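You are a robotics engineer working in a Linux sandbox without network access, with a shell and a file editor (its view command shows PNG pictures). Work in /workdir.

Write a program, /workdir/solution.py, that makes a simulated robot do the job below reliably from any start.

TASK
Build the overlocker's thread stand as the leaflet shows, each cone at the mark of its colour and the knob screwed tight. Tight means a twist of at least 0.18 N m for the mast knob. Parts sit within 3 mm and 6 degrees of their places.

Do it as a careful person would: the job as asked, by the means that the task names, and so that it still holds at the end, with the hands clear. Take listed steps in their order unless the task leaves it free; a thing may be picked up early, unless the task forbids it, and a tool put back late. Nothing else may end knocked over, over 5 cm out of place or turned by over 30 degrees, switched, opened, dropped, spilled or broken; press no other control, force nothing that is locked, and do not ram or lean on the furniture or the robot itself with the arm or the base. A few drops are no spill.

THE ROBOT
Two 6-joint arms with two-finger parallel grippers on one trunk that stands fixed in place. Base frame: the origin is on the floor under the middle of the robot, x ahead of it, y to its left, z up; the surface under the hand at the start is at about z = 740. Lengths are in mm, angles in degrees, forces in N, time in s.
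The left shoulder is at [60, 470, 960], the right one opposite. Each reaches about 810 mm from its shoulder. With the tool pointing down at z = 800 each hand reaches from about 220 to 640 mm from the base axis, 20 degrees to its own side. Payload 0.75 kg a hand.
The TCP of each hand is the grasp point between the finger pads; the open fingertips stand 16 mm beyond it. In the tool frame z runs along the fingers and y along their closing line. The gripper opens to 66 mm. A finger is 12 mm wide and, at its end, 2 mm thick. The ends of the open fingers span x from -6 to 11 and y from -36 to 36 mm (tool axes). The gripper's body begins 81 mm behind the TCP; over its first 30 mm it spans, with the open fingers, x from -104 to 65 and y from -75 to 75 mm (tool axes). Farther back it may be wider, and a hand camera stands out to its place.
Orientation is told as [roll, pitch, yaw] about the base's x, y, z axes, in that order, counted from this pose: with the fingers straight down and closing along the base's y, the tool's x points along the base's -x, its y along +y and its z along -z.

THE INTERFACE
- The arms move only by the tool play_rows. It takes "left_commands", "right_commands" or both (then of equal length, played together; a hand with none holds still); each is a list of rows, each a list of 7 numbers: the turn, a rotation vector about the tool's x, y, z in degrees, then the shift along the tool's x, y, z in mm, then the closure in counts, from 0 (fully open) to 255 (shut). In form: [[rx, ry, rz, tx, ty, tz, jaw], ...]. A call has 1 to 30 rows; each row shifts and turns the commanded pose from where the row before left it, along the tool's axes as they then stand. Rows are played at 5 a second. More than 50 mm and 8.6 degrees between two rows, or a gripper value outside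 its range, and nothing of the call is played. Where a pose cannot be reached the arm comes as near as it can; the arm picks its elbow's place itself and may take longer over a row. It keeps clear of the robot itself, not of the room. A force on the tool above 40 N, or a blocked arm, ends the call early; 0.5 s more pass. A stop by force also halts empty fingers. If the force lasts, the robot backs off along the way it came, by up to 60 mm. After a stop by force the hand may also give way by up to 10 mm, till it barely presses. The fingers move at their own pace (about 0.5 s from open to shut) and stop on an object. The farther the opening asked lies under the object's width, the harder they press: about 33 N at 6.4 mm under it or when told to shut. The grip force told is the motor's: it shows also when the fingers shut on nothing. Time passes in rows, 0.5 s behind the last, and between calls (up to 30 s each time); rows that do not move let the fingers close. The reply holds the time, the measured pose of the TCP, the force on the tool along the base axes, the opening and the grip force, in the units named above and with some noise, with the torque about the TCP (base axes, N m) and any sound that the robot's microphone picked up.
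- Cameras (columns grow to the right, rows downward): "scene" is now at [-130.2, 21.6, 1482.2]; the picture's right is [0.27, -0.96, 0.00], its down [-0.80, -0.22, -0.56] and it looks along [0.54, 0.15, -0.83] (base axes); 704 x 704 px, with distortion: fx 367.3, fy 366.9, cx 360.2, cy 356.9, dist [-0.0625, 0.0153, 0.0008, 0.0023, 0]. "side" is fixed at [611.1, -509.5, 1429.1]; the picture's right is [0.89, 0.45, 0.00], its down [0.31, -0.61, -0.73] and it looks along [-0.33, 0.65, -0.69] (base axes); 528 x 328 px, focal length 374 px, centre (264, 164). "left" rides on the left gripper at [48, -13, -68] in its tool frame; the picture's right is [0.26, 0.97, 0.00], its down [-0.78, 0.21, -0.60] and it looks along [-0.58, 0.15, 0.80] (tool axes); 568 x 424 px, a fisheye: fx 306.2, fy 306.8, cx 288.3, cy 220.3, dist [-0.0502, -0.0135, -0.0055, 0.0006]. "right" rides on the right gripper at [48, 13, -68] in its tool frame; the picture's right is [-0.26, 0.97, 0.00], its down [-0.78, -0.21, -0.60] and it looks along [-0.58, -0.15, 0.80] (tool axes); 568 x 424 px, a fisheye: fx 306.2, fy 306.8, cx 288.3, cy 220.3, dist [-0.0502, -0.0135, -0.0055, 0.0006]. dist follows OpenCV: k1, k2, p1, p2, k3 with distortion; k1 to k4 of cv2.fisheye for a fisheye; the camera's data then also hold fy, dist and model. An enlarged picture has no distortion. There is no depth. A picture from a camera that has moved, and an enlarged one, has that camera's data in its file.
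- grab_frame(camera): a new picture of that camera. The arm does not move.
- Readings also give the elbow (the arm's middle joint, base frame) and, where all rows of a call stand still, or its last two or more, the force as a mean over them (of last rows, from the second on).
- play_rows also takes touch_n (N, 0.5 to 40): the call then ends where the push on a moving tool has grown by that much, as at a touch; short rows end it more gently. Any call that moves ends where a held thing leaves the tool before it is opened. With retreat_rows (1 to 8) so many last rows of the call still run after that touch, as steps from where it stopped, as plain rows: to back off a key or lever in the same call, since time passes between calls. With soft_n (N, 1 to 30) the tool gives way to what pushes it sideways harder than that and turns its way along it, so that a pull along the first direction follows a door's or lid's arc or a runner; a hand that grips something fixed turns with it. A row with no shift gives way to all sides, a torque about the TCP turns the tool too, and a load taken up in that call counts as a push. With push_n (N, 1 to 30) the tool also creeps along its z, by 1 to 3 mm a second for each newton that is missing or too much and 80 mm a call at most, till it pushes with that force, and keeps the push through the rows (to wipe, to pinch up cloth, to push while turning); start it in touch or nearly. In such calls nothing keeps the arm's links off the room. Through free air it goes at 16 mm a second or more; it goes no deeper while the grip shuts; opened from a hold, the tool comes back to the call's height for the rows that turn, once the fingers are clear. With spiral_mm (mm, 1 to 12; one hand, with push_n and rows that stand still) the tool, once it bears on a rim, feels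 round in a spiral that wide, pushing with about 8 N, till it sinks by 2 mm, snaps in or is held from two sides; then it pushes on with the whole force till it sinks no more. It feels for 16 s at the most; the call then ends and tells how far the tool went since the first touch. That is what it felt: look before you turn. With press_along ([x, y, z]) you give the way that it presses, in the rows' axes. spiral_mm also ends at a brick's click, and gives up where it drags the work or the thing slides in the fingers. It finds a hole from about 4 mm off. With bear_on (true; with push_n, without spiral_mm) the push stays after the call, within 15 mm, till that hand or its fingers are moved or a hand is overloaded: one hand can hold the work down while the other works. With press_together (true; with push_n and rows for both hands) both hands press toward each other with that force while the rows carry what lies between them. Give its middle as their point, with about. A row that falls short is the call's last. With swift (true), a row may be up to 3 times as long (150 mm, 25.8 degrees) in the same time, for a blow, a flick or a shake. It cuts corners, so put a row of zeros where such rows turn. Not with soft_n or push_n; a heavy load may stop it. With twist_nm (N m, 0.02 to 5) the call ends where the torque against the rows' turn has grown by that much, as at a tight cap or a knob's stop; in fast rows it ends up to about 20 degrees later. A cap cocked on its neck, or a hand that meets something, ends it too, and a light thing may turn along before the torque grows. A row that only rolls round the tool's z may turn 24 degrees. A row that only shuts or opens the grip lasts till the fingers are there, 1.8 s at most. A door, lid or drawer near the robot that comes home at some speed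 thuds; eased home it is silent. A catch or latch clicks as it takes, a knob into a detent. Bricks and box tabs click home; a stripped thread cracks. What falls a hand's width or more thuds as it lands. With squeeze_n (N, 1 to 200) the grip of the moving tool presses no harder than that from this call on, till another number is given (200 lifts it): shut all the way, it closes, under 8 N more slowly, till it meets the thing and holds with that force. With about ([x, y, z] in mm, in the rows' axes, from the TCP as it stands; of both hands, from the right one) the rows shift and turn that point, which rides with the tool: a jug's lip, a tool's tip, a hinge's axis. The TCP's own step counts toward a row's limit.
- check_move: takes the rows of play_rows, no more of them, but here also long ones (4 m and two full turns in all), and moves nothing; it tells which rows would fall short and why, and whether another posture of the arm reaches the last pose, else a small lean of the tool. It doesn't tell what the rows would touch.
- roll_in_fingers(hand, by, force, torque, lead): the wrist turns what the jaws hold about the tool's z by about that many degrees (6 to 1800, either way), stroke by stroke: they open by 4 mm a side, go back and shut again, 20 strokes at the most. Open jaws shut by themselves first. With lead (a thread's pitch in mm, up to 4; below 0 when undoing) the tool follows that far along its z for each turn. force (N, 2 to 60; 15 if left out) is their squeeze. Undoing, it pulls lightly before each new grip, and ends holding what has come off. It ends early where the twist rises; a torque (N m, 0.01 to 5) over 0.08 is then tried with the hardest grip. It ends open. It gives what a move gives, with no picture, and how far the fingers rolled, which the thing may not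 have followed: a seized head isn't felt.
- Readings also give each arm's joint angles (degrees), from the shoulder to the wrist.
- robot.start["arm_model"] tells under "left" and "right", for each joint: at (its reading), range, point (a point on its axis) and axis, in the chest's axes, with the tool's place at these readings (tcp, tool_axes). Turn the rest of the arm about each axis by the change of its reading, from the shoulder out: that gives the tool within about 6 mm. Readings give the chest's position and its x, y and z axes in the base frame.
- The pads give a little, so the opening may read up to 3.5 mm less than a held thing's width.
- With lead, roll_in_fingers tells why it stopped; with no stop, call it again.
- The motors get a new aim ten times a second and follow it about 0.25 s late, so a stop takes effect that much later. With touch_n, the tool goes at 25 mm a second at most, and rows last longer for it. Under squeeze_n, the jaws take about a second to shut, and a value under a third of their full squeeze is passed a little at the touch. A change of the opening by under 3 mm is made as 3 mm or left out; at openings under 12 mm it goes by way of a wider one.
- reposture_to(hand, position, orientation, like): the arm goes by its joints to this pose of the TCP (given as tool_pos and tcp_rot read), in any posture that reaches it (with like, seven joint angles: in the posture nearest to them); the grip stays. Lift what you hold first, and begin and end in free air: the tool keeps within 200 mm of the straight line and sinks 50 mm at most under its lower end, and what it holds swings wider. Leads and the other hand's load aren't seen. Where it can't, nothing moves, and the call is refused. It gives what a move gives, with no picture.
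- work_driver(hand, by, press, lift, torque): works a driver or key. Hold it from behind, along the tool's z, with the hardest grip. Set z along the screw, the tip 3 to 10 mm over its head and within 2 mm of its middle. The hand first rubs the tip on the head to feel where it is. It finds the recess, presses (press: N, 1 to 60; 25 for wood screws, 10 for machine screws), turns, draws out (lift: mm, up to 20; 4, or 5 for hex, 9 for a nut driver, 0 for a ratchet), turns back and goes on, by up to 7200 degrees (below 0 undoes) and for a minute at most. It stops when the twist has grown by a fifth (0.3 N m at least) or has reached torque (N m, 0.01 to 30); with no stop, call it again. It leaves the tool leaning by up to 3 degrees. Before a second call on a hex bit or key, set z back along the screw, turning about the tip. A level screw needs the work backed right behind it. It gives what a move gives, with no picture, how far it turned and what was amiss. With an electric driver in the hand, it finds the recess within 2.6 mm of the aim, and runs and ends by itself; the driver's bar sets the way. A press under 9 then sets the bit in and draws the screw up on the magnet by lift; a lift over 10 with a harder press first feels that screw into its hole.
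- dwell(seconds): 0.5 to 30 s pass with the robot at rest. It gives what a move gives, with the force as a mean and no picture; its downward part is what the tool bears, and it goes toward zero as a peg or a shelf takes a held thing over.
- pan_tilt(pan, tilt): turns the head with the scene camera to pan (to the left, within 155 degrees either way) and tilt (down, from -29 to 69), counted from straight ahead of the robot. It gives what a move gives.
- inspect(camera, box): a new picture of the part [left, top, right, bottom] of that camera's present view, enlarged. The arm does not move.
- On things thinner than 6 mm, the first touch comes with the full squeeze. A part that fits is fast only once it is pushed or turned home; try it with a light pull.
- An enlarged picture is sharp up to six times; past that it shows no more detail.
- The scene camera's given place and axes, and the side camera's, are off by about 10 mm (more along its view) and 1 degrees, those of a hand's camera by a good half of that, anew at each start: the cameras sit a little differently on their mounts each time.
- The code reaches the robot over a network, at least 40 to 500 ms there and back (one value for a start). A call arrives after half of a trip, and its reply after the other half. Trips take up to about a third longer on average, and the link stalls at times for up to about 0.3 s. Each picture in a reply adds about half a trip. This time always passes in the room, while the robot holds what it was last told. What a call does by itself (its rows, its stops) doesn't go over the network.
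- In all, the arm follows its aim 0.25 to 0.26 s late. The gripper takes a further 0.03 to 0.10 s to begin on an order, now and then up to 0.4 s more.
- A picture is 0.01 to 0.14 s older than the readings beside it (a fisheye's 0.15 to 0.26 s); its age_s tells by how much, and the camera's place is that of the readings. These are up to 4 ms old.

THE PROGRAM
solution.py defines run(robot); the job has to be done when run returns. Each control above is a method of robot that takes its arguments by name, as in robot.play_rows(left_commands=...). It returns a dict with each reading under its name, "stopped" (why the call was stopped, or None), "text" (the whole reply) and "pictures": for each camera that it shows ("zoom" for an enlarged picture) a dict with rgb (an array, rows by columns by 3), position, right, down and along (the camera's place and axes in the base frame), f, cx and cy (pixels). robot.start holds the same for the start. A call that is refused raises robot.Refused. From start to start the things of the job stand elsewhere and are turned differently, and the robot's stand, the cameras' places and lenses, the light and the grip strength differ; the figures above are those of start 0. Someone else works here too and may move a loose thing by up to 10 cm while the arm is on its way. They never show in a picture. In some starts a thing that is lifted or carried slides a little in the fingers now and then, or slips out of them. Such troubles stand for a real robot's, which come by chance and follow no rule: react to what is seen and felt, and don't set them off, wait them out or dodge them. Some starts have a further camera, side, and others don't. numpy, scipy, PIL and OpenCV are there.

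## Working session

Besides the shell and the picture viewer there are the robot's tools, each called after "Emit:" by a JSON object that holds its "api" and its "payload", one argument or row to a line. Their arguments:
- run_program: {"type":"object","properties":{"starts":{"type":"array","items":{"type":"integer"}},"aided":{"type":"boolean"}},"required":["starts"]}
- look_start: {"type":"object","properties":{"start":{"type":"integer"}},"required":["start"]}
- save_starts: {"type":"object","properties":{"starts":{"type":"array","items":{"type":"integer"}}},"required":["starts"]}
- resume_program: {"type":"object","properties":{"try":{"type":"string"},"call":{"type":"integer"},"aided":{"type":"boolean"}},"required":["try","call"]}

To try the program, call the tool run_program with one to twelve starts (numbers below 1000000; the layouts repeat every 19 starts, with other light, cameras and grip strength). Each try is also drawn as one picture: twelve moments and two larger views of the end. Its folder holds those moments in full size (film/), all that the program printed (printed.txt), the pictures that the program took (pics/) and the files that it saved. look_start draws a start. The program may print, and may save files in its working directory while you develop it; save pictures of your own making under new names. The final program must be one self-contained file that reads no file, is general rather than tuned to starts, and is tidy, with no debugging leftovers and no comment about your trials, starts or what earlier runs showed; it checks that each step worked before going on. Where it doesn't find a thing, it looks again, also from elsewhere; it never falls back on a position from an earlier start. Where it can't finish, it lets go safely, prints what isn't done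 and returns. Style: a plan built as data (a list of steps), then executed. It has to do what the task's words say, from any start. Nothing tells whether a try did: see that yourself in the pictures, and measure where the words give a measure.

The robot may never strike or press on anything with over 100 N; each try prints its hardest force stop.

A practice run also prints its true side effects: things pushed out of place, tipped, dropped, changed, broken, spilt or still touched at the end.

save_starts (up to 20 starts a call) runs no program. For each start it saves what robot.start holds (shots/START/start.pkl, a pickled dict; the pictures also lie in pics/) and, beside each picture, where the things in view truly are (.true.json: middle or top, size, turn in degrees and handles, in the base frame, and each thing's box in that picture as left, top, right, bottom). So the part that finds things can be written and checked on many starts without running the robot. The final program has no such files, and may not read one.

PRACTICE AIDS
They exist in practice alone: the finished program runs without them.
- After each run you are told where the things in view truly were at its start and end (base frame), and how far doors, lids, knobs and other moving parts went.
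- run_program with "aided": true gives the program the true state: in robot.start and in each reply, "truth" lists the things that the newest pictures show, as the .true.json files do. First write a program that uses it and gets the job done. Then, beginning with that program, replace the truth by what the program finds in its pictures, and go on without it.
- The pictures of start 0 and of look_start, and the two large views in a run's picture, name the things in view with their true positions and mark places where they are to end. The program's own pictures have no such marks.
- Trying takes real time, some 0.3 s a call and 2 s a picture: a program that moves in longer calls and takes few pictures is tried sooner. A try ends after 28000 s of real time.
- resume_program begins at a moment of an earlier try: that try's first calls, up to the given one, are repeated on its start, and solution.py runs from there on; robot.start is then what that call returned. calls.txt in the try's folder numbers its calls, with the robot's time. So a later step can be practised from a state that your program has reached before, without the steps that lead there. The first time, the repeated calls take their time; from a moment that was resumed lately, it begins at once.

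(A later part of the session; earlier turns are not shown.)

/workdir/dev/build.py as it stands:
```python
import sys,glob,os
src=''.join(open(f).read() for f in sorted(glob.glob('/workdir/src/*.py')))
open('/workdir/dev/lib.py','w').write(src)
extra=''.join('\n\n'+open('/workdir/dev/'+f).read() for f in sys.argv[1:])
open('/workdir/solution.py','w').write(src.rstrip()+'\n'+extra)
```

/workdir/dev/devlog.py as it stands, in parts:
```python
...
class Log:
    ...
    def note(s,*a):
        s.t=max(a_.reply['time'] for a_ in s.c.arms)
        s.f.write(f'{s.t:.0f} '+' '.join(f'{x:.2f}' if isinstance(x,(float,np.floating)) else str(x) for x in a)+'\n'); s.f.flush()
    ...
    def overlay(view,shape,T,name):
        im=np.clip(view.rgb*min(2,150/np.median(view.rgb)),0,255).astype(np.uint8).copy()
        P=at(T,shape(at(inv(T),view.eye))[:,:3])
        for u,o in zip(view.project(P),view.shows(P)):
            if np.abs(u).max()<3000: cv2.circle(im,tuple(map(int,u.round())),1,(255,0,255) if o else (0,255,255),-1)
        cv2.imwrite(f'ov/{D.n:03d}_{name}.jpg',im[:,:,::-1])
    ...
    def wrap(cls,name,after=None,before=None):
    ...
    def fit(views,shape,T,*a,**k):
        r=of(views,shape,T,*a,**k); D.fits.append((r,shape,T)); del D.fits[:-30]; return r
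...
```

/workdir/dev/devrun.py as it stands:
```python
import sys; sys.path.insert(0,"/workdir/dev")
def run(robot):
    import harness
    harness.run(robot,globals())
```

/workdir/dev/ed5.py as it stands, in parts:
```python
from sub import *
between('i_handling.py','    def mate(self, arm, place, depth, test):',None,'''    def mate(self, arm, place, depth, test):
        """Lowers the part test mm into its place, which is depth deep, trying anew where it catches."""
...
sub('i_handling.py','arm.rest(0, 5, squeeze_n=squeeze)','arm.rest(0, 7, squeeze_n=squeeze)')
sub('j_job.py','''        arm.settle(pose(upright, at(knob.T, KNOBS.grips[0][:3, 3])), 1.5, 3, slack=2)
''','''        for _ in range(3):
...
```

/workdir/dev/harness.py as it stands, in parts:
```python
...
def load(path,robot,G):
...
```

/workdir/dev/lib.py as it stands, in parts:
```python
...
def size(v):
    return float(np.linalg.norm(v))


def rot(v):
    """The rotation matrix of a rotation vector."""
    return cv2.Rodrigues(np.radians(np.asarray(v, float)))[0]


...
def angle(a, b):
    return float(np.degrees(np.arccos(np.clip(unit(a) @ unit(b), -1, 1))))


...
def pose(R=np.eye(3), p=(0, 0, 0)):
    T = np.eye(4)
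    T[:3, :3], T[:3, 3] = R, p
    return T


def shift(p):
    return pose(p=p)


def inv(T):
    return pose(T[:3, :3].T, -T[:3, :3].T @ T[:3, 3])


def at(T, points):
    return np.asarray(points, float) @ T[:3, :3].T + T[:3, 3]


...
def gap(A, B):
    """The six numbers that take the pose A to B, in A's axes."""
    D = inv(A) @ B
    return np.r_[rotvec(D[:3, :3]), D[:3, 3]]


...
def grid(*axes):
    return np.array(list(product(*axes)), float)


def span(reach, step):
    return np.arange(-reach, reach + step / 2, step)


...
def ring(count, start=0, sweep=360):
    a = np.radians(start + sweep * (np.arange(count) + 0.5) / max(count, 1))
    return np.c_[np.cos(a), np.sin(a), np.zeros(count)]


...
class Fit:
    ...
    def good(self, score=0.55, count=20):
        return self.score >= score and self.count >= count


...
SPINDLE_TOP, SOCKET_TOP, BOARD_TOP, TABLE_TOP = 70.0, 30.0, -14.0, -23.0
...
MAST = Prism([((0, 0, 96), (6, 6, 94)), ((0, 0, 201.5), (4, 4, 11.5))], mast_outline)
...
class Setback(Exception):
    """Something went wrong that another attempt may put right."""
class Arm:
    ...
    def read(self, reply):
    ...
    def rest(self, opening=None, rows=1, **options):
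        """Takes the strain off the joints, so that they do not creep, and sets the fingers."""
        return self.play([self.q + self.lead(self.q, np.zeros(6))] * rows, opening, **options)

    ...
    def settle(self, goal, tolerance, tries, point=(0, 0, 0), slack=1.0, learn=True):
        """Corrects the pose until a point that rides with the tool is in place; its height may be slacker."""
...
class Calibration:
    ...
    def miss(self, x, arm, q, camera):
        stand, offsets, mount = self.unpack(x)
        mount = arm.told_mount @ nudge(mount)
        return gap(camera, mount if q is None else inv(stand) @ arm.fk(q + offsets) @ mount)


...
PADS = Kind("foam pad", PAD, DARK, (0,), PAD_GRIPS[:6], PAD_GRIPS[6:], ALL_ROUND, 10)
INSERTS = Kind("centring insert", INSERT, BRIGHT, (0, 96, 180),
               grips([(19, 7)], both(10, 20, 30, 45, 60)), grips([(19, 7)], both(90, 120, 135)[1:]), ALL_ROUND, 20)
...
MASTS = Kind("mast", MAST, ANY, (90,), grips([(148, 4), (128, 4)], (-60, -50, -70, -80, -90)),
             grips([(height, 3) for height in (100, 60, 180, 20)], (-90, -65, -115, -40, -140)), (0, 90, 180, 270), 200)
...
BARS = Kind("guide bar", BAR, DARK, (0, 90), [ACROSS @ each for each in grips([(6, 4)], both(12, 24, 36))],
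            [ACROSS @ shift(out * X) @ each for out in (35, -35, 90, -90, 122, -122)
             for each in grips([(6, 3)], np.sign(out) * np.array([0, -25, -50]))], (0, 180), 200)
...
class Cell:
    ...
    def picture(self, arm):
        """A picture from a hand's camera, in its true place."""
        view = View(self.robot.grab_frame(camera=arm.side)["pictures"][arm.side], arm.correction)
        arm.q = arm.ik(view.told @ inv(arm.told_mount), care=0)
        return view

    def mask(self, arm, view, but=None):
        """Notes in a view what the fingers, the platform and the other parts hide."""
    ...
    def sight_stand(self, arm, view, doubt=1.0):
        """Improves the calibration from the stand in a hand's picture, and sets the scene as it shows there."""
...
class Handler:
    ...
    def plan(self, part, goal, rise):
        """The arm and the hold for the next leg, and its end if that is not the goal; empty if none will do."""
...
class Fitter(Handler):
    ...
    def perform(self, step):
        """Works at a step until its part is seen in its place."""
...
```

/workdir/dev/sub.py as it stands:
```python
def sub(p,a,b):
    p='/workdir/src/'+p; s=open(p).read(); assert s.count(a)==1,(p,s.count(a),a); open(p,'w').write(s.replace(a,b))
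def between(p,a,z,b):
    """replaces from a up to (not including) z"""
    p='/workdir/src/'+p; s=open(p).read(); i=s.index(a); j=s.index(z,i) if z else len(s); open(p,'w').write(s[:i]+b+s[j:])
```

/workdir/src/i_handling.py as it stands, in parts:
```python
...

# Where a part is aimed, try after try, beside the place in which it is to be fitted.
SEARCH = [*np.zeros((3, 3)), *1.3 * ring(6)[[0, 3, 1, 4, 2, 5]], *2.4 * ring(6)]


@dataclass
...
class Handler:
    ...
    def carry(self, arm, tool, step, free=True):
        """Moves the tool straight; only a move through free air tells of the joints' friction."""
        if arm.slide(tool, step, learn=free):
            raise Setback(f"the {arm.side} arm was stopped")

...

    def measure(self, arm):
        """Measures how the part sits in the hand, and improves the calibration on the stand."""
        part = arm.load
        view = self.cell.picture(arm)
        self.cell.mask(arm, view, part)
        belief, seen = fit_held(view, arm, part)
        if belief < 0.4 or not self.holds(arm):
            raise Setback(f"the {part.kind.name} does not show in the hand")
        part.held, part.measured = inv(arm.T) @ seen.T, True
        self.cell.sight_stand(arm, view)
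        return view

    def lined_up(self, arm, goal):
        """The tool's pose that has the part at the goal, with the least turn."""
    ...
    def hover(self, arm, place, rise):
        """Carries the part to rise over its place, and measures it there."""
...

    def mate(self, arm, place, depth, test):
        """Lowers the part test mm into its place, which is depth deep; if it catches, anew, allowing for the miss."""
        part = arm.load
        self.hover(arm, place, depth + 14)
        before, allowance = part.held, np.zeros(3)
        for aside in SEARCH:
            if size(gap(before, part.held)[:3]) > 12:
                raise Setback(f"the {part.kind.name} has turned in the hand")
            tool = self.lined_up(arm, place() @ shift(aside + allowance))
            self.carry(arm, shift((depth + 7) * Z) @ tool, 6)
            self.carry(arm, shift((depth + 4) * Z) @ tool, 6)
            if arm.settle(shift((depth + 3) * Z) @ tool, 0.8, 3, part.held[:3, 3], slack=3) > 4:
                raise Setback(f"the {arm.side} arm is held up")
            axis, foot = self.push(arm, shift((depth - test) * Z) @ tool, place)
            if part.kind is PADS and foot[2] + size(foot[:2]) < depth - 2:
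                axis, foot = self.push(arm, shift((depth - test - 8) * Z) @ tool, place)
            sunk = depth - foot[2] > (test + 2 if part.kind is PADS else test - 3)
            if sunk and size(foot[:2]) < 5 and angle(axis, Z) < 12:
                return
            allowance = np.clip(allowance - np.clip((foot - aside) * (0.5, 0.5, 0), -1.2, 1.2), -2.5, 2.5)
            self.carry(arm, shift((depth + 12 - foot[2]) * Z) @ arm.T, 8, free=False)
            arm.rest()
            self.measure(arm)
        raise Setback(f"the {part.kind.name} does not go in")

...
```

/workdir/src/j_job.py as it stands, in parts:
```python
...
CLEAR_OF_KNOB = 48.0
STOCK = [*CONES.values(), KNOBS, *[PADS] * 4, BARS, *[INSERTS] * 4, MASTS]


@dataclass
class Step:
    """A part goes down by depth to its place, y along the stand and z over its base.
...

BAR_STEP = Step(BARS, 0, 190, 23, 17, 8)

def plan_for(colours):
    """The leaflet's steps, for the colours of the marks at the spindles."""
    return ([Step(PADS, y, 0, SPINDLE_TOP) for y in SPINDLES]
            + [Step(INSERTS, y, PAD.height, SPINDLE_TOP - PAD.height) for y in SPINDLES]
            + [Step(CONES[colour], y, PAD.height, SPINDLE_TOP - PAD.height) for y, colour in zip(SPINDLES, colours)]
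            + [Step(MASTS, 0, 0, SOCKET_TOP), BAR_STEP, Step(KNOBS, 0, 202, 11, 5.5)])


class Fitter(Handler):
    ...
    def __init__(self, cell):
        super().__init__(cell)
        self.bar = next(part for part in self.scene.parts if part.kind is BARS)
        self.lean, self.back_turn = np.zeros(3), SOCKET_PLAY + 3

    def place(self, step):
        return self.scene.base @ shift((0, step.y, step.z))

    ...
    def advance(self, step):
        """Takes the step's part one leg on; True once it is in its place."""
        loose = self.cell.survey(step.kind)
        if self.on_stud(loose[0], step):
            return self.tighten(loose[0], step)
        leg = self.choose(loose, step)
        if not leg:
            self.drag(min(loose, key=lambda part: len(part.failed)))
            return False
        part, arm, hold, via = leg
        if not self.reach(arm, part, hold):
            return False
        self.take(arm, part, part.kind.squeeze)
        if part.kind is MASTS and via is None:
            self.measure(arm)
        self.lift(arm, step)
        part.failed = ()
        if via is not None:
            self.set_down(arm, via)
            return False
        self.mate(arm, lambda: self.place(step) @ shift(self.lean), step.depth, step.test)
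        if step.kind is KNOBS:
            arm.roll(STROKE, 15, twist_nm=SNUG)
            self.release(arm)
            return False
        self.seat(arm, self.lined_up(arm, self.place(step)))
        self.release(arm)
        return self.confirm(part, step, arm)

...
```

View /workdir/pics/v.png

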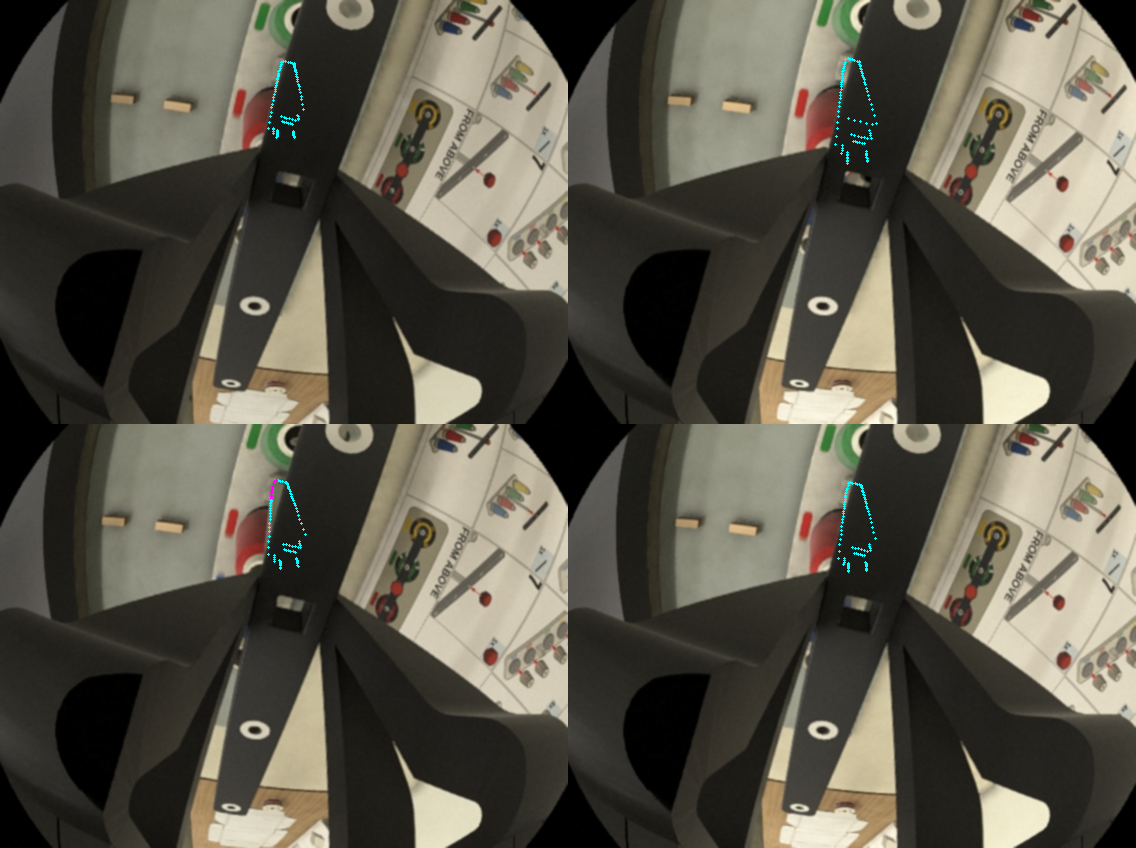

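```bash
cd /workdir/dev; cp -r ../src src_ctx10a; grep -n "mate\|push\|'sight'\|\.sight\b\|Fitter\|Handler" devlog.py | cut -c1-200; python3 - <<'E'
from sub import *
between('i_handling.py','\n    def mate(','','')
sub('i_handling.py','''
# Where a part is aimed, try after try, beside the place in which it is to be fitted.
SEARCH = [*np.zeros((3, 3)), *1.3 * ring(6)[[0, 3, 1, 4, 2, 5]], *2.4 * ring(6)]
''','')
sub('j_job.py','''*[INSERTS] * 4, MASTS]
''','''*[INSERTS] * 4, MASTS]

# Where a part is aimed, try after try, beside the place in which it is to be fitted.
SEARCH = [*np.zeros((3, 3)), *1.3 * ring(6)[[0, 3, 1, 4, 2, 5]], *2.4 * ring(6)]
''')
sub('j_job.py','BAR_STEP = Step(BARS, 0, 190, 23, 17, 8)','MAST_STEP, BAR_STEP = Step(MASTS, 0, 0, SOCKET_TOP), Step(BARS, 0, 190, 23, 17, 8)')
sub('j_job.py','[Step(MASTS, 0, 0, SOCKET_TOP), BAR_STEP,','[MAST_STEP, BAR_STEP,')
sub('j_job.py','''        self.bar = next(part for part in self.scene.parts if part.kind is BARS)
''','''        self.mast, self.bar = [next(part for part in self.scene.parts if part.kind is kind) for kind in (MASTS, BARS)]
''')
sub('j_job.py','self.mate(arm, lambda: self.place(step) @ shift(self.lean), step.depth, step.test)','self.mate(arm, step)')
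sub('j_job.py','''    def measure(self, arm):
''','''    def aim(self, step):
        """The step's place, as it lies on a leaning mast."""
        return self.place(step) @ shift(self.lean)

    def mate(self, arm, step):
        """Starts the load in its place; where it catches it is lifted, measured and aimed anew, less its miss."""
        part = arm.load
        self.hover(arm, lambda: self.aim(step), step.depth + 14)
        before, allowance = part.held, np.zeros(3)
        for aside in SEARCH:
            if size(gap(before, part.held)[:3]) > 12:
                raise Setback(f"the {part.kind.name} has turned in the hand")
            entered, foot = self.probe(arm, step, aside + allowance)
            if entered:
                return
            allowance = np.clip(allowance - np.clip((foot - aside) * (0.5, 0.5, 0), -1.2, 1.2), -2.5, 2.5)
            self.carry(arm, shift((step.depth + 12 - foot[2]) * Z) @ arm.T, 8, free=False)
            if part.kind is BARS:
                self.look_past(arm)
            arm.rest()
            self.measure(arm)
        raise Setback(f"the {part.kind.name} does not go in")

    def probe(self, arm, step, offset):
        """Lowers the load gently beside its place; gives whether it went in, and where its foot came to be."""
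        def push(depth):
            self.carry(arm, shift(-depth * Z) @ mouth, 3, free=False)
            self.measure(arm)
            return (inv(self.aim(step)) @ arm.T @ arm.load.held)[:3, 2:].T

        mouth = shift(step.depth * Z) @ self.lined_up(arm, self.aim(step) @ shift(offset))
        for height in (7, 4):
            self.carry(arm, shift(height * Z) @ mouth, 6)
        if arm.settle(shift(3 * Z) @ mouth, 0.8, 3, arm.load.held[:3, 3], slack=3) > 4:
            raise Setback(f"the {arm.side} arm is held up")
        axis, foot = push(step.test)
        if step.kind is PADS and foot[2] + size(foot[:2]) < step.depth - 2:
            axis, foot = push(step.test + 8)
        deep = step.depth - foot[2] > step.test + (2 if step.kind is PADS else -3)
        return deep and size(foot[:2]) < 5 and angle(axis, Z) < 12, foot

    def look_past(self, arm):
        """Moves the bar aside and back, to measure how far the mast under it has been pushed over in its socket."""
        above = arm.T
        self.carry(arm, shift(-32 * self.scene.stand[:3, 0]) @ above, 15)
        arm.rest()
        view = self.cell.picture(arm)
        self.cell.sight_stand(arm, view)
        self.cell.mask(arm, view, self.mast)
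        upright = self.place(MAST_STEP)
        seen = max((fit([view], MAST.outline, upright @ pose(rot(tilt)), (1, 1, 3, 0.5, 0.5, 1), 8, noise=0.7)
                    for tilt in grid(span(1, 1), span(1, 1), (0,))), key=merit)
        self.lean = at(inv(upright) @ seen.T, 205 * Z) * (1, 1, 0) * seen.good(0.7)
        self.carry(arm, above, 15)

    def measure(self, arm):
''')
E
tail -5 ../src/i_handling.py; python3 build.py devrun.py; grep -n "STEP 13" ../runs/031_start221/notes.txt ../runs/031_start212/notes.txt; cat devlog.py | cut -c1-220
```

```text
34:    Cell,Arm,Handler=G['Cell'],G['Arm'],G['Handler']
63:    wrap(Handler,'measure',meas,bmeas)
68:        keep('sight',arm); D.note('sight',D.n,part.kind.name,f'{r.score:.2f}/{r.count}',gap(T,r.T)); overlay(D.view,part.shape.outline,r.T,'placed')
69:    wrap(G['Fitter'],'sight',sight)
70:    wrap(G['Fitter'],'confirm',lambda r,b,h,part,*a:D.note('confirm',r,part.kind.name))
72:    wrap(G['Fitter'],'choose',lambda r,b,h,loose,step:D.note('NO PLAN',(inv(c.scene.stand)@loose[0].T)[:3].T.ravel()) if not r else D.note('PLAN',step.kind.name,step.y,r[1].side,'from',at(inv(c.sce
73:    wrap(Handler,'reach',lambda r,b,h,arm,part,*a:r or D.note('picked',r,part.kind.name))
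74:    wrap(Handler,'take',lambda r,b,h,arm,part,*a:D.note('picked',True,part.kind.name,'w',arm.width,'grip',arm.grip))
75:    wrap(Handler,'drag',lambda r,b,h,part:D.note('DRAG',part.middle-b),lambda h,part:part.middle)
80:    for n in ('hover','mate','set_down','carry'): wrap(Handler,n)
    def withdraw(self, arm):
        tool = arm.T
        for back, step in ((20, 8), (BACK, 25), (45, 25)):
            if arm.ik(tool @ shift(-back * Z)) is not None and gap(tool, arm.T)[5] > 10 - back:
                arm.slide(tool @ shift(-back * Z), step, learn=False)
../runs/031_start221/notes.txt:317:714 STEP 13 call 465
../runs/031_start212/notes.txt:284:685 STEP 13 call 423
"""Development logging: wraps the program's functions and writes notes and overlays."""
import numpy as np, pickle, time, cv2, os, functools
np.set_printoptions(linewidth=200,suppress=True,precision=1)
class Log:
    def __init__(s,c,G): s.c,s.G=c,G; s.f=open('notes.txt','w'); s.n=0; s.pics=[]; s.t=0; s.calls=0; os.makedirs('ov',exist_ok=True)
    def note(s,*a):
        s.t=max(a_.reply['time'] for a_ in s.c.arms)
        s.f.write(f'{s.t:.0f} '+' '.join(f'{x:.2f}' if isinstance(x,(float,np.floating)) else str(x) for x in a)+'\n'); s.f.flush()
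    def close(s):
        s.note('cpu',time.process_time()); s.f.close()
def attach(c,G):
    D=Log(c,G); at,inv,gap=G['at'],G['inv'],G['gap']
    def overlay(view,shape,T,name):
        im=np.clip(view.rgb*min(2,150/np.median(view.rgb)),0,255).astype(np.uint8).copy()
        P=at(T,shape(at(inv(T),view.eye))[:,:3])
        for u,o in zip(view.project(P),view.shows(P)):
            if np.abs(u).max()<3000: cv2.circle(im,tuple(map(int,u.round())),1,(255,0,255) if o else (0,255,255),-1)
        cv2.imwrite(f'ov/{D.n:03d}_{name}.jpg',im[:,:,::-1])
    D.overlay=overlay
    def wrap(cls,name,after=None,before=None):
        if not hasattr(cls,name): return
        f=getattr(cls,name)
        @functools.wraps(f)
        def g(*a,**k):
            b=before(*a,**k) if before else None
            try: r=f(*a,**k)
            except G['Setback'] as e:
                if not getattr(e,'told',0): D.note('!!',name,e); e.told=1
                raise
            if after: after(r,b,*a,**k)
            return r
        setattr(cls,name,g)
    D.wrap=wrap
    Cell,Arm,Handler=G['Cell'],G['Arm'],G['Handler']
    def pic(r,b,c,arm,*a,**k):
        D.n+=1; D.view=r; D.arm=arm
    wrap(Cell,'picture',pic)
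    wrap(Cell,'base_has_slid',lambda r,b,c,*a:r and D.note('PRINT SLID',gap(np.eye(4),c.scene.slid)))
    # keep the raw pictures and the state that goes with them
    V=G['View']; vi=V.__init__
    def vinit(s,picture,*a,**k): vi(s,picture,*a,**k); s.raw=picture
    V.__init__=vinit
    def keep(tag,arm):
        sc=c.scene
        pickle.dump(dict(tag=tag,raw=D.view.raw,side=arm.side,q=arm.q,width=arm.width,offsets=arm.offsets,mount=arm.mount,white=c.whites.get(arm),stand=sc.stand,colours=sc.colours,
          parts=[(p.kind.name,p.T,p.sure,p.placed,p.holder is not None,p.held) for p in sc.parts]),open(f'ov/{D.n:03d}.pkl','wb'))
    pickle.dump({k:v for k,v in c.robot.start.items() if k!='truth'},open('ov/start.pkl','wb'))
    of=G['fit']
    def fit(views,shape,T,*a,**k):
        r=of(views,shape,T,*a,**k); D.fits.append((r,shape,T)); del D.fits[:-30]; return r
    D.fits=[]; G['fit']=fit
    def obs(r,b,c,arm,target=None):
        keep('observe',arm)
        ch=[f"{p.kind.name}:{'found' if p.sure else 'LOST'}{at(inv(c.scene.stand),p.middle).round()}/{G['angle'](p.T[:3,2],G['Z']):.0f}" for p,(s,T) in zip(c.scene.parts,b) if bool(p.sure)!=bool(s) or (T is not None and 
        D.note('observe',D.n,arm.side,*ch,*(['target',gap(b[c.scene.parts.index(target)][1],target.T)] if target else []))
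        if target: c.mask(arm,r,target); overlay(r,target.shape.outline,target.T,'target')
    wrap(Cell,'observe',obs,lambda c,*a,**k:[(p.sure,p.T) for p in c.scene.parts])
    def meas(r,b,h,arm,*a,**k):
        p=arm.load; keep('measure',arm); fs=D.fits[:3]; st=D.fits[-1]
        D.note('measure',D.n,p.kind.name,'w',arm.width,'moved',np.r_[G['rotvec'](p.held[:3,:3]@b[:3,:3].T),p.held[:3,3]-b[:3,3]],'scores',[f'{f[0].score:.2f}/{f[0].count}' for f in fs],'stand',f'{st[0].score:.2f}/{st[0].
        c.mask(arm,D.view,p); overlay(D.view,p.kind.outline_in_hand(p.held,arm.width),arm.T@p.held,'held')
    def bmeas(h,arm,*a,**k): D.fits.clear(); return arm.load.held
    wrap(Handler,'measure',meas,bmeas)
    def slide(r,b,arm,goal,step=30,*a,**k):
        if step!=25: D.note('    slide',step,'by',round(float(np.linalg.norm(goal[:3,3]-b[:3,3]))),'err',arm.T[:3,3]-goal[:3,3],'q',(10*(arm.joints-arm.ik(goal,False))).round().astype(int),'F',arm.force.round().astype(in
    wrap(Arm,'slide',slide,lambda arm,*a,**k:arm.T)
    def sight(r,b,h,arm,part,T,*a):
        keep('sight',arm); D.note('sight',D.n,part.kind.name,f'{r.score:.2f}/{r.count}',gap(T,r.T)); overlay(D.view,part.shape.outline,r.T,'placed')
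    wrap(G['Fitter'],'sight',sight)
    wrap(G['Fitter'],'confirm',lambda r,b,h,part,*a:D.note('confirm',r,part.kind.name))
    wrap(Arm,'roll',lambda r,b,arm,to,step,**k:D.note('    roll',to,step,'q5',arm.q[5],'Tz',arm.reply[arm.side+'_ft_torque'][2]) if step<20 else None)
    wrap(G['Fitter'],'choose',lambda r,b,h,loose,step:D.note('NO PLAN',(inv(c.scene.stand)@loose[0].T)[:3].T.ravel()) if not r else D.note('PLAN',step.kind.name,step.y,r[1].side,'from',at(inv(c.scene.stand),r[0].middle).
    wrap(Handler,'reach',lambda r,b,h,arm,part,*a:r or D.note('picked',r,part.kind.name))
    wrap(Handler,'take',lambda r,b,h,arm,part,*a:D.note('picked',True,part.kind.name,'w',arm.width,'grip',arm.grip))
    wrap(Handler,'drag',lambda r,b,h,part:D.note('DRAG',part.middle-b),lambda h,part:part.middle)
    def play(r,b,arm,*a,**k):
        if r: D.note('STOP',arm.side,r)
        if 'short' in arm.reply['text'] or 'sound' in arm.reply['text'].lower() or 'heard' in arm.reply['text']: D.note('TEXT',[l for l in arm.reply['text'].split('\n') if 'short' in l or 'sound' in l.lower() or 'heard' 
    wrap(Arm,'play',play)
    for n in ('hover','mate','set_down','carry'): wrap(Handler,n)
    return D
```

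```bash
cd /workdir/dev; python3 - <<'E'
s=open('devlog.py').read()
s=s.replace("    def play(r,b,arm","""    def past(r,b,h,arm):
        f=max(D.fits[-9:],key=lambda f:G['merit'](f[0]))[0]; D.note('look_past',D.n,'lean',h.lean,f'{f.score:.2f}/{f.count}'); overlay(D.view,G['MAST'].outline,f.T,'past')
    wrap(G['Fitter'],'look_past',past)
    def play(r,b,arm""")
open('devlog.py','w').write(s)
E
cat > opts.py <<'E'
RESUME='031_start221/ck13.pkl'
STOP=13
def HOOK(c,h,D,G,robot,plan):
    import numpy as np
    G['SEARCH'][:0]=[np.array([1.5,-2.,0]),np.array([3.,-3.,0]),np.array([-3.,3.,0])]
    h.perform(plan[13])
E
python3 build.py devrun.py
```

```text
(no output)
```

Emit:
{"api": "resume_program", "payload": {
  "try": "runs/031_start221",
  "call": 465,
  "aided": true
}}

```text
start 221: the program ran to its end; ended at 956 s after 235 calls; force stops 0; side effects: none; picture: runs/032_start221/film.png
truly, at the start (base frame, mm): foam pad middle [494.0, -59.0, 753.0], turned -75.0 degrees; centring insert middle [295.0, -87.0, 769.0], turned 148.0 degrees; yellow overlock cone middle [496.0, 509.0, 801.0], turned 75.0 degrees; foam pad middle [514.0, -151.0, 751.0], turned -179.0 degrees; centring insert middle [292.0, -172.0, 769.0], turned 165.0 degrees; green overlock cone middle [325.0, 677.0, 763.0], turned 30.0 degrees; foam pad middle [375.0, -30.0, 753.0], turned -90.0 degrees; centring insert middle [275.0, 12.0, 769.0], turned -11.0 degrees; red overlock cone middle [468.0, 686.0, 763.0], turned -170.0 degrees; foam pad middle [375.0, -120.0, 753.0], turned -90.0 degrees; centring insert middle [374.0, -202.0, 765.0], turned 98.0 degrees; blue overlock cone middle [307.0, 456.0, 801.0], turned -92.0 degrees; square mast middle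 [302.0, 204.0, 765.0], turned 175.0 degrees; thread guide bar middle [230.0, 205.0, 765.0], turned -90.0 degrees; mast knob middle [241.0, 450.0, 759.0], turned 96.0 degrees; thread stand base middle [407.0, 205.0, 791.0], turned -90.0 degrees
truly, at the end (base frame, mm): foam pad middle [407.0, 157.0, 767.0], turned -150.0 degrees; centring insert middle [407.0, 253.0, 792.0], turned 133.0 degrees; yellow overlock cone middle [407.0, 328.0, 824.0], turned 60.0 degrees; foam pad middle [407.0, 81.0, 767.0], turned -93.0 degrees; centring insert middle [407.0, 156.0, 792.0], turned 120.0 degrees; green overlock cone middle [407.0, 253.0, 824.0], turned -43.0 degrees; foam pad middle [408.0, 328.0, 767.0], turned 136.0 degrees; centring insert middle [407.0, 328.0, 792.0], turned 20.0 degrees; red overlock cone middle [407.0, 156.0, 824.0], turned 135.0 degrees; foam pad middle [407.0, 252.0, 767.0], turned 46.0 degrees; centring insert middle [407.0, 82.0, 792.0], turned -132.0 degrees; blue overlock cone middle [407.0, 82.0, 824.0], turned -136.0 degrees; square mast middle [407.0, 205.0, 869.0], turned 0.0 degrees; thread guide bar middle [406.0, 205.0, 959.0], turned -90.0 degrees; mast knob middle [241.0, 450.0, 759.0], turned 96.0 degrees; thread stand base middle [407.0, 205.0, 791.0], turned -90.0 degrees
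```

```bash
cd /workdir/dev; cat opts.py; grep "look_past\|measure\|PRINT" ../runs/032_start221/notes.txt | head -80; wc -l ../src/*.py
```

```text
RESUME='031_start221/ck13.pkl'
STOP=13
def HOOK(c,h,D,G,robot,plan):
    import numpy as np
    G['SEARCH'][:0]=[np.array([1.5,-2.,0]),np.array([3.,-3.,0]),np.array([-3.,3.,0])]
    h.perform(plan[13])
732 measure 2 guide bar w 19.30 moved [-0.1 -0.3 -0.1 -0.1 -0.3 -0.1] scores ['1.00/93', '1.00/93', '0.88/68'] stand 0.88/68 [-0.5 -0.5 -1. ] at [  0.1   0.  230.9]
738 measure 3 guide bar w 19.30 moved [-0. -0. -0. -0. -0.  0.] scores ['1.00/93', '1.00/93', '0.83/63'] stand 0.83/63 [0.4 0.5 3.2] at [  3.   -3.6 199.8]
744 look_past 4 lean [0.1 0.3 0. ] 0.95/38
745 measure 5 guide bar w 19.30 moved [-0.  0.  0. -0. -0. -0.] scores ['1.00/93', '1.00/93', '0.81/64'] stand 0.81/64 [ 0.1  1.2 -0.4] at [  4.1  -3.8 226.8]
751 measure 6 guide bar w 19.30 moved [-0. -0.  0.  0.  0.  0.] scores ['0.99/93', '0.99/93', '0.84/62'] stand 0.84/62 [-0.3  0.3 -0.9] at [  5.7  -5.4 212.6]
757 look_past 7 lean [ 2.  -0.5  0. ] 0.92/24
758 measure 8 guide bar w 19.30 moved [-0.  0.  0.  0.  0. -0.] scores ['1.00/93', '1.00/93', '0.86/64'] stand 0.86/64 [ 0.1 -0.1  0.2] at [  6.   -3.9 228. ]
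764 measure 9 guide bar w 19.30 moved [-0.  -0.   0.  -0.   0.  -0.2] scores ['1.00/94', '1.00/94', '0.83/65'] stand 0.83/65 [-0.1  0.4 -0.7] at [  0.9   0.2 212.1]
770 look_past 10 lean [0.1 1.  0. ] 1.00/32
771 measure 11 guide bar w 19.30 moved [-0.  0.  0. -0.  0. -0.] scores ['1.00/94', '1.00/94', '0.79/62'] stand 0.79/62 [ 0.2 -0.3 -0.5] at [  2.4  -0.9 226.9]
776 measure 12 guide bar w 19.30 moved [-0. -0.  0. -0.  0.  0.] scores ['1.00/94', '1.00/94', '0.84/63'] stand 0.84/63 [-0.1 -0.1 -0.5] at [  2.1  -0.8 212. ]
782 look_past 13 lean [0.5 0.5 0. ] 0.97/32
782 measure 14 guide bar w 19.30 moved [-0.  0.  0. -0. -0.  0.] scores ['1.00/94', '1.00/94', '0.81/64'] stand 0.81/64 [0.2 0.1 0.2] at [  1.   -2.5 226.7]
789 measure 15 guide bar w 19.30 moved [-0.  0.  0.  0. -0. -0.] scores ['1.00/93', '1.00/93', '0.80/71'] stand 0.80/71 [0.1 0.2 2.6] at [  0.2  -0.7 200.3]
795 look_past 16 lean [0.  0.3 0. ] 0.88/43
796 measure 17 guide bar w 19.30 moved [-0.  0. -0. -0. -0. -0.] scores ['1.00/93', '1.00/93', '0.89/61'] stand 0.89/61 [ 0.2 -1.2 -0.7] at [  1.9  -0.1 225.1]
800 measure 18 guide bar w 19.30 moved [-0. -0.  0. -0.  0. -0.] scores ['1.00/93', '1.00/93', '0.86/63'] stand 0.86/63 [-0.1  0.4 -0.7] at [  0.7  -1.9 212. ]
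806 look_past 19 lean [-0.1  0.6  0. ] 0.88/56
807 measure 20 guide bar w 19.30 moved [-0.  0. -0.  0.  0. -0.] scores ['1.00/93', '1.00/93', '0.86/65'] stand 0.86/65 [-0.2  0.2  0.2] at [ -0.8  -2.7 226.5]
814 measure 21 guide bar w 19.30 moved [-0. -0.  0. -0. -0. -0.] scores ['1.00/93', '1.00/93', '0.84/61'] stand 0.84/61 [ 0.5 -0.1 -0.5] at [  0.6  -0.1 212. ]
820 look_past 22 lean [0.1 0.3 0. ] 0.85/54
821 measure 23 guide bar w 19.30 moved [-0.   0.   0.   0.   0.  -0.1] scores ['1.00/93', '1.00/93', '0.82/61'] stand 0.82/61 [ 0.5 -0.3 -0.4] at [  1.1  -2.  225.7]
828 measure 24 guide bar w 19.30 moved [-0. -0.  0.  0.  0. -0.] scores ['1.00/93', '1.00/93', '0.85/61'] stand 0.85/61 [-0.3  0.4 -0.6] at [ -0.8  -0.8 212. ]
834 look_past 25 lean [0.3 0.1 0. ] 0.92/61
834 measure 26 guide bar w 19.30 moved [-0.  0. -0.  0.  0. -0.] scores ['1.00/93', '0.99/89', '0.85/62'] stand 0.85/62 [-0.4  0.5  0.5] at [ -1.5  -0.8 225.8]
840 measure 27 guide bar w 19.30 moved [-0. -0.  0. -0. -0.  0.] scores ['1.00/93', '1.00/93', '0.83/63'] stand 0.83/63 [ 0.1 -0.  -0.5] at [  2.7   0.1 212.1]
845 look_past 28 lean [-0. -0.  0.] 0.95/19
846 measure 29 guide bar w 19.30 moved [-0.  0.  0. -0. -0. -0.] scores ['1.00/93', '1.00/93', '0.83/65'] stand 0.83/65 [-0.5  0.3 -0.5] at [  3.   -2.2 224.2]
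852 measure 30 guide bar w 19.30 moved [-0. -0.  0. -0. -0.  0.] scores ['1.00/93', '1.00/93', '0.82/61'] stand 0.82/61 [ 0.1  0.3 -0.8] at [  1.3  -2.2 212.1]
857 look_past 31 lean [-0.1  0.2  0. ] 1.00/43
858 measure 32 guide bar w 19.30 moved [-0.  0.  0. -0. -0. -0.] scores ['1.00/93', '1.00/89', '0.82/62'] stand 0.82/62 [-0.3  0.2 -0.1] at [  2.3  -2.2 225.8]
863 measure 33 guide bar w 19.30 moved [-0. -0. -0.  0. -0. -0.] scores ['1.00/93', '1.00/93', '0.85/61'] stand 0.85/61 [-0.1  0.3 -0.5] at [ -1.6   0.4 212.2]
868 look_past 34 lean [0.2 0.2 0. ] 0.89/63
869 measure 35 guide bar w 19.30 moved [-0. -0.  0. -0.  0.  0.] scores ['1.00/93', '1.00/89', '0.87/63'] stand 0.87/63 [-0.   0.3  0.2] at [ -4.1  -1.5 224.2]
874 measure 36 guide bar w 19.30 moved [-0.  0.  0. -0. -0. -0.] scores ['1.00/93', '1.00/89', '0.84/63'] stand 0.84/63 [-0.1  0.2 -0.9] at [  1.4   0.4 212.3]
880 look_past 37 lean [0.2 0.3 0. ] 0.91/35
880 measure 38 guide bar w 19.30 moved [-0.  0. -0.  0.  0. -0.] scores ['1.00/93', '1.00/93', '0.88/67'] stand 0.88/67 [-0.6  0.2 -0.3] at [  2.    1.2 228. ]
886 measure 39 guide bar w 19.30 moved [-0. -0. -0. -0. -0.  0.] scores ['1.00/93', '1.00/93', '0.87/61'] stand 0.87/61 [ 0.2 -0.   0.5] at [  2.7  -0.2 212. ]
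891 look_past 40 lean [0.3 0.3 0. ] 0.94/32
892 measure 41 guide bar w 19.30 moved [-0.  0.  0. -0.  0. -0.] scores ['1.00/93', '1.00/89', '0.86/65'] stand 0.86/65 [-0.3 -0.4  0.5] at [  3.   -4.  228.1]
899 measure 42 guide bar w 19.30 moved [-0. -0. -0.  0. -0.  0.] scores ['1.00/93', '0.99/93', '0.83/63'] stand 0.83/63 [-0.1  0.1 -0.3] at [  1.2   0.8 211.9]
905 look_past 43 lean [ 2.3 -1.5  0. ] 0.88/49
906 measure 44 guide bar w 19.30 moved [-0.  0. -0.  0. -0. -0.] scores ['1.00/93', '1.00/93', '0.80/61'] stand 0.80/61 [ 0.6 -0.5 -0.4] at [  0.4   0.8 225.6]
911 measure 45 guide bar w 19.30 moved [-0. -0.  0. -0.  0.  0.] scores ['1.00/93', '1.00/93', '0.83/63'] stand 0.83/63 [-0.2 -0.1 -0.6] at [  1.6  -2.1 212.1]
916 look_past 46 lean [ 1.7 -1.1  0. ] 0.89/47
917 measure 47 guide bar w 19.30 moved [ 0.  0. -0.  0. -0. -0.] scores ['0.99/93', '0.99/93', '0.82/61'] stand 0.82/61 [ 0.2 -0.3 -0.6] at [  1.9  -5.3 228.6]
924 measure 48 guide bar w 19.30 moved [-0. -0.  0. -0.  0.  0.] scores ['1.00/93', '1.00/93', '0.84/64'] stand 0.84/64 [-0.2  0.1 -0.8] at [  0.6  -3.4 212.5]
929 look_past 49 lean [-0.2  0.4  0. ] 0.92/49
930 measure 50 guide bar w 19.30 moved [-0.  0. -0. -0. -0. -0.] scores ['1.00/93', '1.00/93', '0.86/63'] stand 0.86/63 [-0.3  0.2 -0.1] at [ -1.6  -4.3 225.3]
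938 measure 51 guide bar w 19.30 moved [-0. -0.  0.  0.  0.  0.] scores ['0.99/93', '0.99/93', '0.85/62'] stand 0.85/62 [-0.3  0.1 -0.8] at [  0.9  -2.7 212.3]
943 look_past 52 lean [0.3 0.4 0. ] 0.90/51
944 measure 53 guide bar w 19.30 moved [-0.  0. -0.  0.  0.  0.] scores ['1.00/93', '1.00/93', '0.85/62'] stand 0.85/62 [-0.1 -0.   0.6] at [  3.4  -4.6 225.7]
950 measure 54 guide bar w 19.30 moved [-0. -0.  0. -0.  0.  0.] scores ['1.00/93', '1.00/89', '0.79/71'] stand 0.79/71 [0.2 0.1 3.5] at [ -0.2  -0.8 195.8]
  115 ../src/a_geom.py
  236 ../src/b_vision.py
  199 ../src/c_shapes.py
  200 ../src/d_arm.py
   96 ../src/e_calib.py
  116 ../src/f_scene.py
  257 ../src/g_parts.py
  244 ../src/h_cell.py
  339 ../src/i_handling.py
  314 ../src/j_job.py
 2116 total
```

```bash
cd /workdir; diff -r dev/src_ctx10a src
```

```text
diff -r dev/src_ctx10a/i_handling.py src/i_handling.py
9,11d8
< # Where a part is aimed, try after try, beside the place in which it is to be fitted.
< SEARCH = [*np.zeros((3, 3)), *1.3 * ring(6)[[0, 3, 1, 4, 2, 5]], *2.4 * ring(6)]
< 
343,374d339
< 
<     def mate(self, arm, place, depth, test):
<         """Lowers the part test mm into its place, which is depth deep; if it catches, anew, allowing for the miss."""
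<         part = arm.load
<         self.hover(arm, place, depth + 14)
<         before, allowance = part.held, np.zeros(3)
<         for aside in SEARCH:
<             if size(gap(before, part.held)[:3]) > 12:
<                 raise Setback(f"the {part.kind.name} has turned in the hand")
<             tool = self.lined_up(arm, place() @ shift(aside + allowance))
<             self.carry(arm, shift((depth + 7) * Z) @ tool, 6)
<             self.carry(arm, shift((depth + 4) * Z) @ tool, 6)
<             if arm.settle(shift((depth + 3) * Z) @ tool, 0.8, 3, part.held[:3, 3], slack=3) > 4:
<                 raise Setback(f"the {arm.side} arm is held up")
<             axis, foot = self.push(arm, shift((depth - test) * Z) @ tool, place)
<             if part.kind is PADS and foot[2] + size(foot[:2]) < depth - 2:
<                 axis, foot = self.push(arm, shift((depth - test - 8) * Z) @ tool, place)
<             sunk = depth - foot[2] > (test + 2 if part.kind is PADS else test - 3)
<             if sunk and size(foot[:2]) < 5 and angle(axis, Z) < 12:
<                 return
<             allowance = np.clip(allowance - np.clip((foot - aside) * (0.5, 0.5, 0), -1.2, 1.2), -2.5, 2.5)
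<             self.carry(arm, shift((depth + 12 - foot[2]) * Z) @ arm.T, 8, free=False)
<             arm.rest()
<             self.measure(arm)
<         raise Setback(f"the {part.kind.name} does not go in")
< 
<     def push(self, arm, tool, place):
<         """Moves the tool slowly against whatever resists; gives the part's axis and foot, seen from its place."""
<         self.carry(arm, tool, 3, free=False)
<         self.measure(arm)
<         return (inv(place()) @ arm.T @ arm.load.held)[:3, 2:].T
< 
diff -r dev/src_ctx10a/j_job.py src/j_job.py
7a8,10
> # Where a part is aimed, try after try, beside the place in which it is to be fitted.
> SEARCH = [*np.zeros((3, 3)), *1.3 * ring(6)[[0, 3, 1, 4, 2, 5]], *2.4 * ring(6)]
> 
24c27
< BAR_STEP = Step(BARS, 0, 190, 23, 17, 8)
---
> MAST_STEP, BAR_STEP = Step(MASTS, 0, 0, SOCKET_TOP), Step(BARS, 0, 190, 23, 17, 8)
32c35
<             + [Step(MASTS, 0, 0, SOCKET_TOP), BAR_STEP, Step(KNOBS, 0, 202, 11, 5.5)])
---
>             + [MAST_STEP, BAR_STEP, Step(KNOBS, 0, 202, 11, 5.5)])
40c43
<         self.bar = next(part for part in self.scene.parts if part.kind is BARS)
---
>         self.mast, self.bar = [next(part for part in self.scene.parts if part.kind is kind) for kind in (MASTS, BARS)]
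74c77
<         self.mate(arm, lambda: self.place(step) @ shift(self.lean), step.depth, step.test)
---
>         self.mate(arm, step)
97a101,155
> 
>     def aim(self, step):
>         """The step's place, as it lies on a leaning mast."""
>         return self.place(step) @ shift(self.lean)
> 
>     def mate(self, arm, step):
>         """Starts the load in its place; where it catches it is lifted, measured and aimed anew, less its miss."""
>         part = arm.load
>         self.hover(arm, lambda: self.aim(step), step.depth + 14)
>         before, allowance = part.held, np.zeros(3)
>         for aside in SEARCH:
>             if size(gap(before, part.held)[:3]) > 12:
>                 raise Setback(f"the {part.kind.name} has turned in the hand")
>             entered, foot = self.probe(arm, step, aside + allowance)
>             if entered:
>                 return
>             allowance = np.clip(allowance - np.clip((foot - aside) * (0.5, 0.5, 0), -1.2, 1.2), -2.5, 2.5)
>             self.carry(arm, shift((step.depth + 12 - foot[2]) * Z) @ arm.T, 8, free=False)
>             if part.kind is BARS:
>                 self.look_past(arm)
>             arm.rest()
>             self.measure(arm)
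>         raise Setback(f"the {part.kind.name} does not go in")
> 
>     def probe(self, arm, step, offset):
>         """Lowers the load gently beside its place; gives whether it went in, and where its foot came to be."""
>         def push(depth):
>             self.carry(arm, shift(-depth * Z) @ mouth, 3, free=False)
>             self.measure(arm)
>             return (inv(self.aim(step)) @ arm.T @ arm.load.held)[:3, 2:].T
> 
>         mouth = shift(step.depth * Z) @ self.lined_up(arm, self.aim(step) @ shift(offset))
>         for height in (7, 4):
>             self.carry(arm, shift(height * Z) @ mouth, 6)
>         if arm.settle(shift(3 * Z) @ mouth, 0.8, 3, arm.load.held[:3, 3], slack=3) > 4:
>             raise Setback(f"the {arm.side} arm is held up")
>         axis, foot = push(step.test)
>         if step.kind is PADS and foot[2] + size(foot[:2]) < step.depth - 2:
>             axis, foot = push(step.test + 8)
>         deep = step.depth - foot[2] > step.test + (2 if step.kind is PADS else -3)
>         return deep and size(foot[:2]) < 5 and angle(axis, Z) < 12, foot
> 
>     def look_past(self, arm):
>         """Moves the bar aside and back, to measure how far the mast under it has been pushed over in its socket."""
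>         above = arm.T
>         self.carry(arm, shift(-32 * self.scene.stand[:3, 0]) @ above, 15)
>         arm.rest()
>         view = self.cell.picture(arm)
>         self.cell.sight_stand(arm, view)
>         self.cell.mask(arm, view, self.mast)
>         upright = self.place(MAST_STEP)
>         seen = max((fit([view], MAST.outline, upright @ pose(rot(tilt)), (1, 1, 3, 0.5, 0.5, 1), 8, noise=0.7)
>                     for tilt in grid(span(1, 1), span(1, 1), (0,))), key=merit)
>         self.lean = at(inv(upright) @ seen.T, 205 * Z) * (1, 1, 0) * seen.good(0.7)
>         self.carry(arm, above, 15)
```

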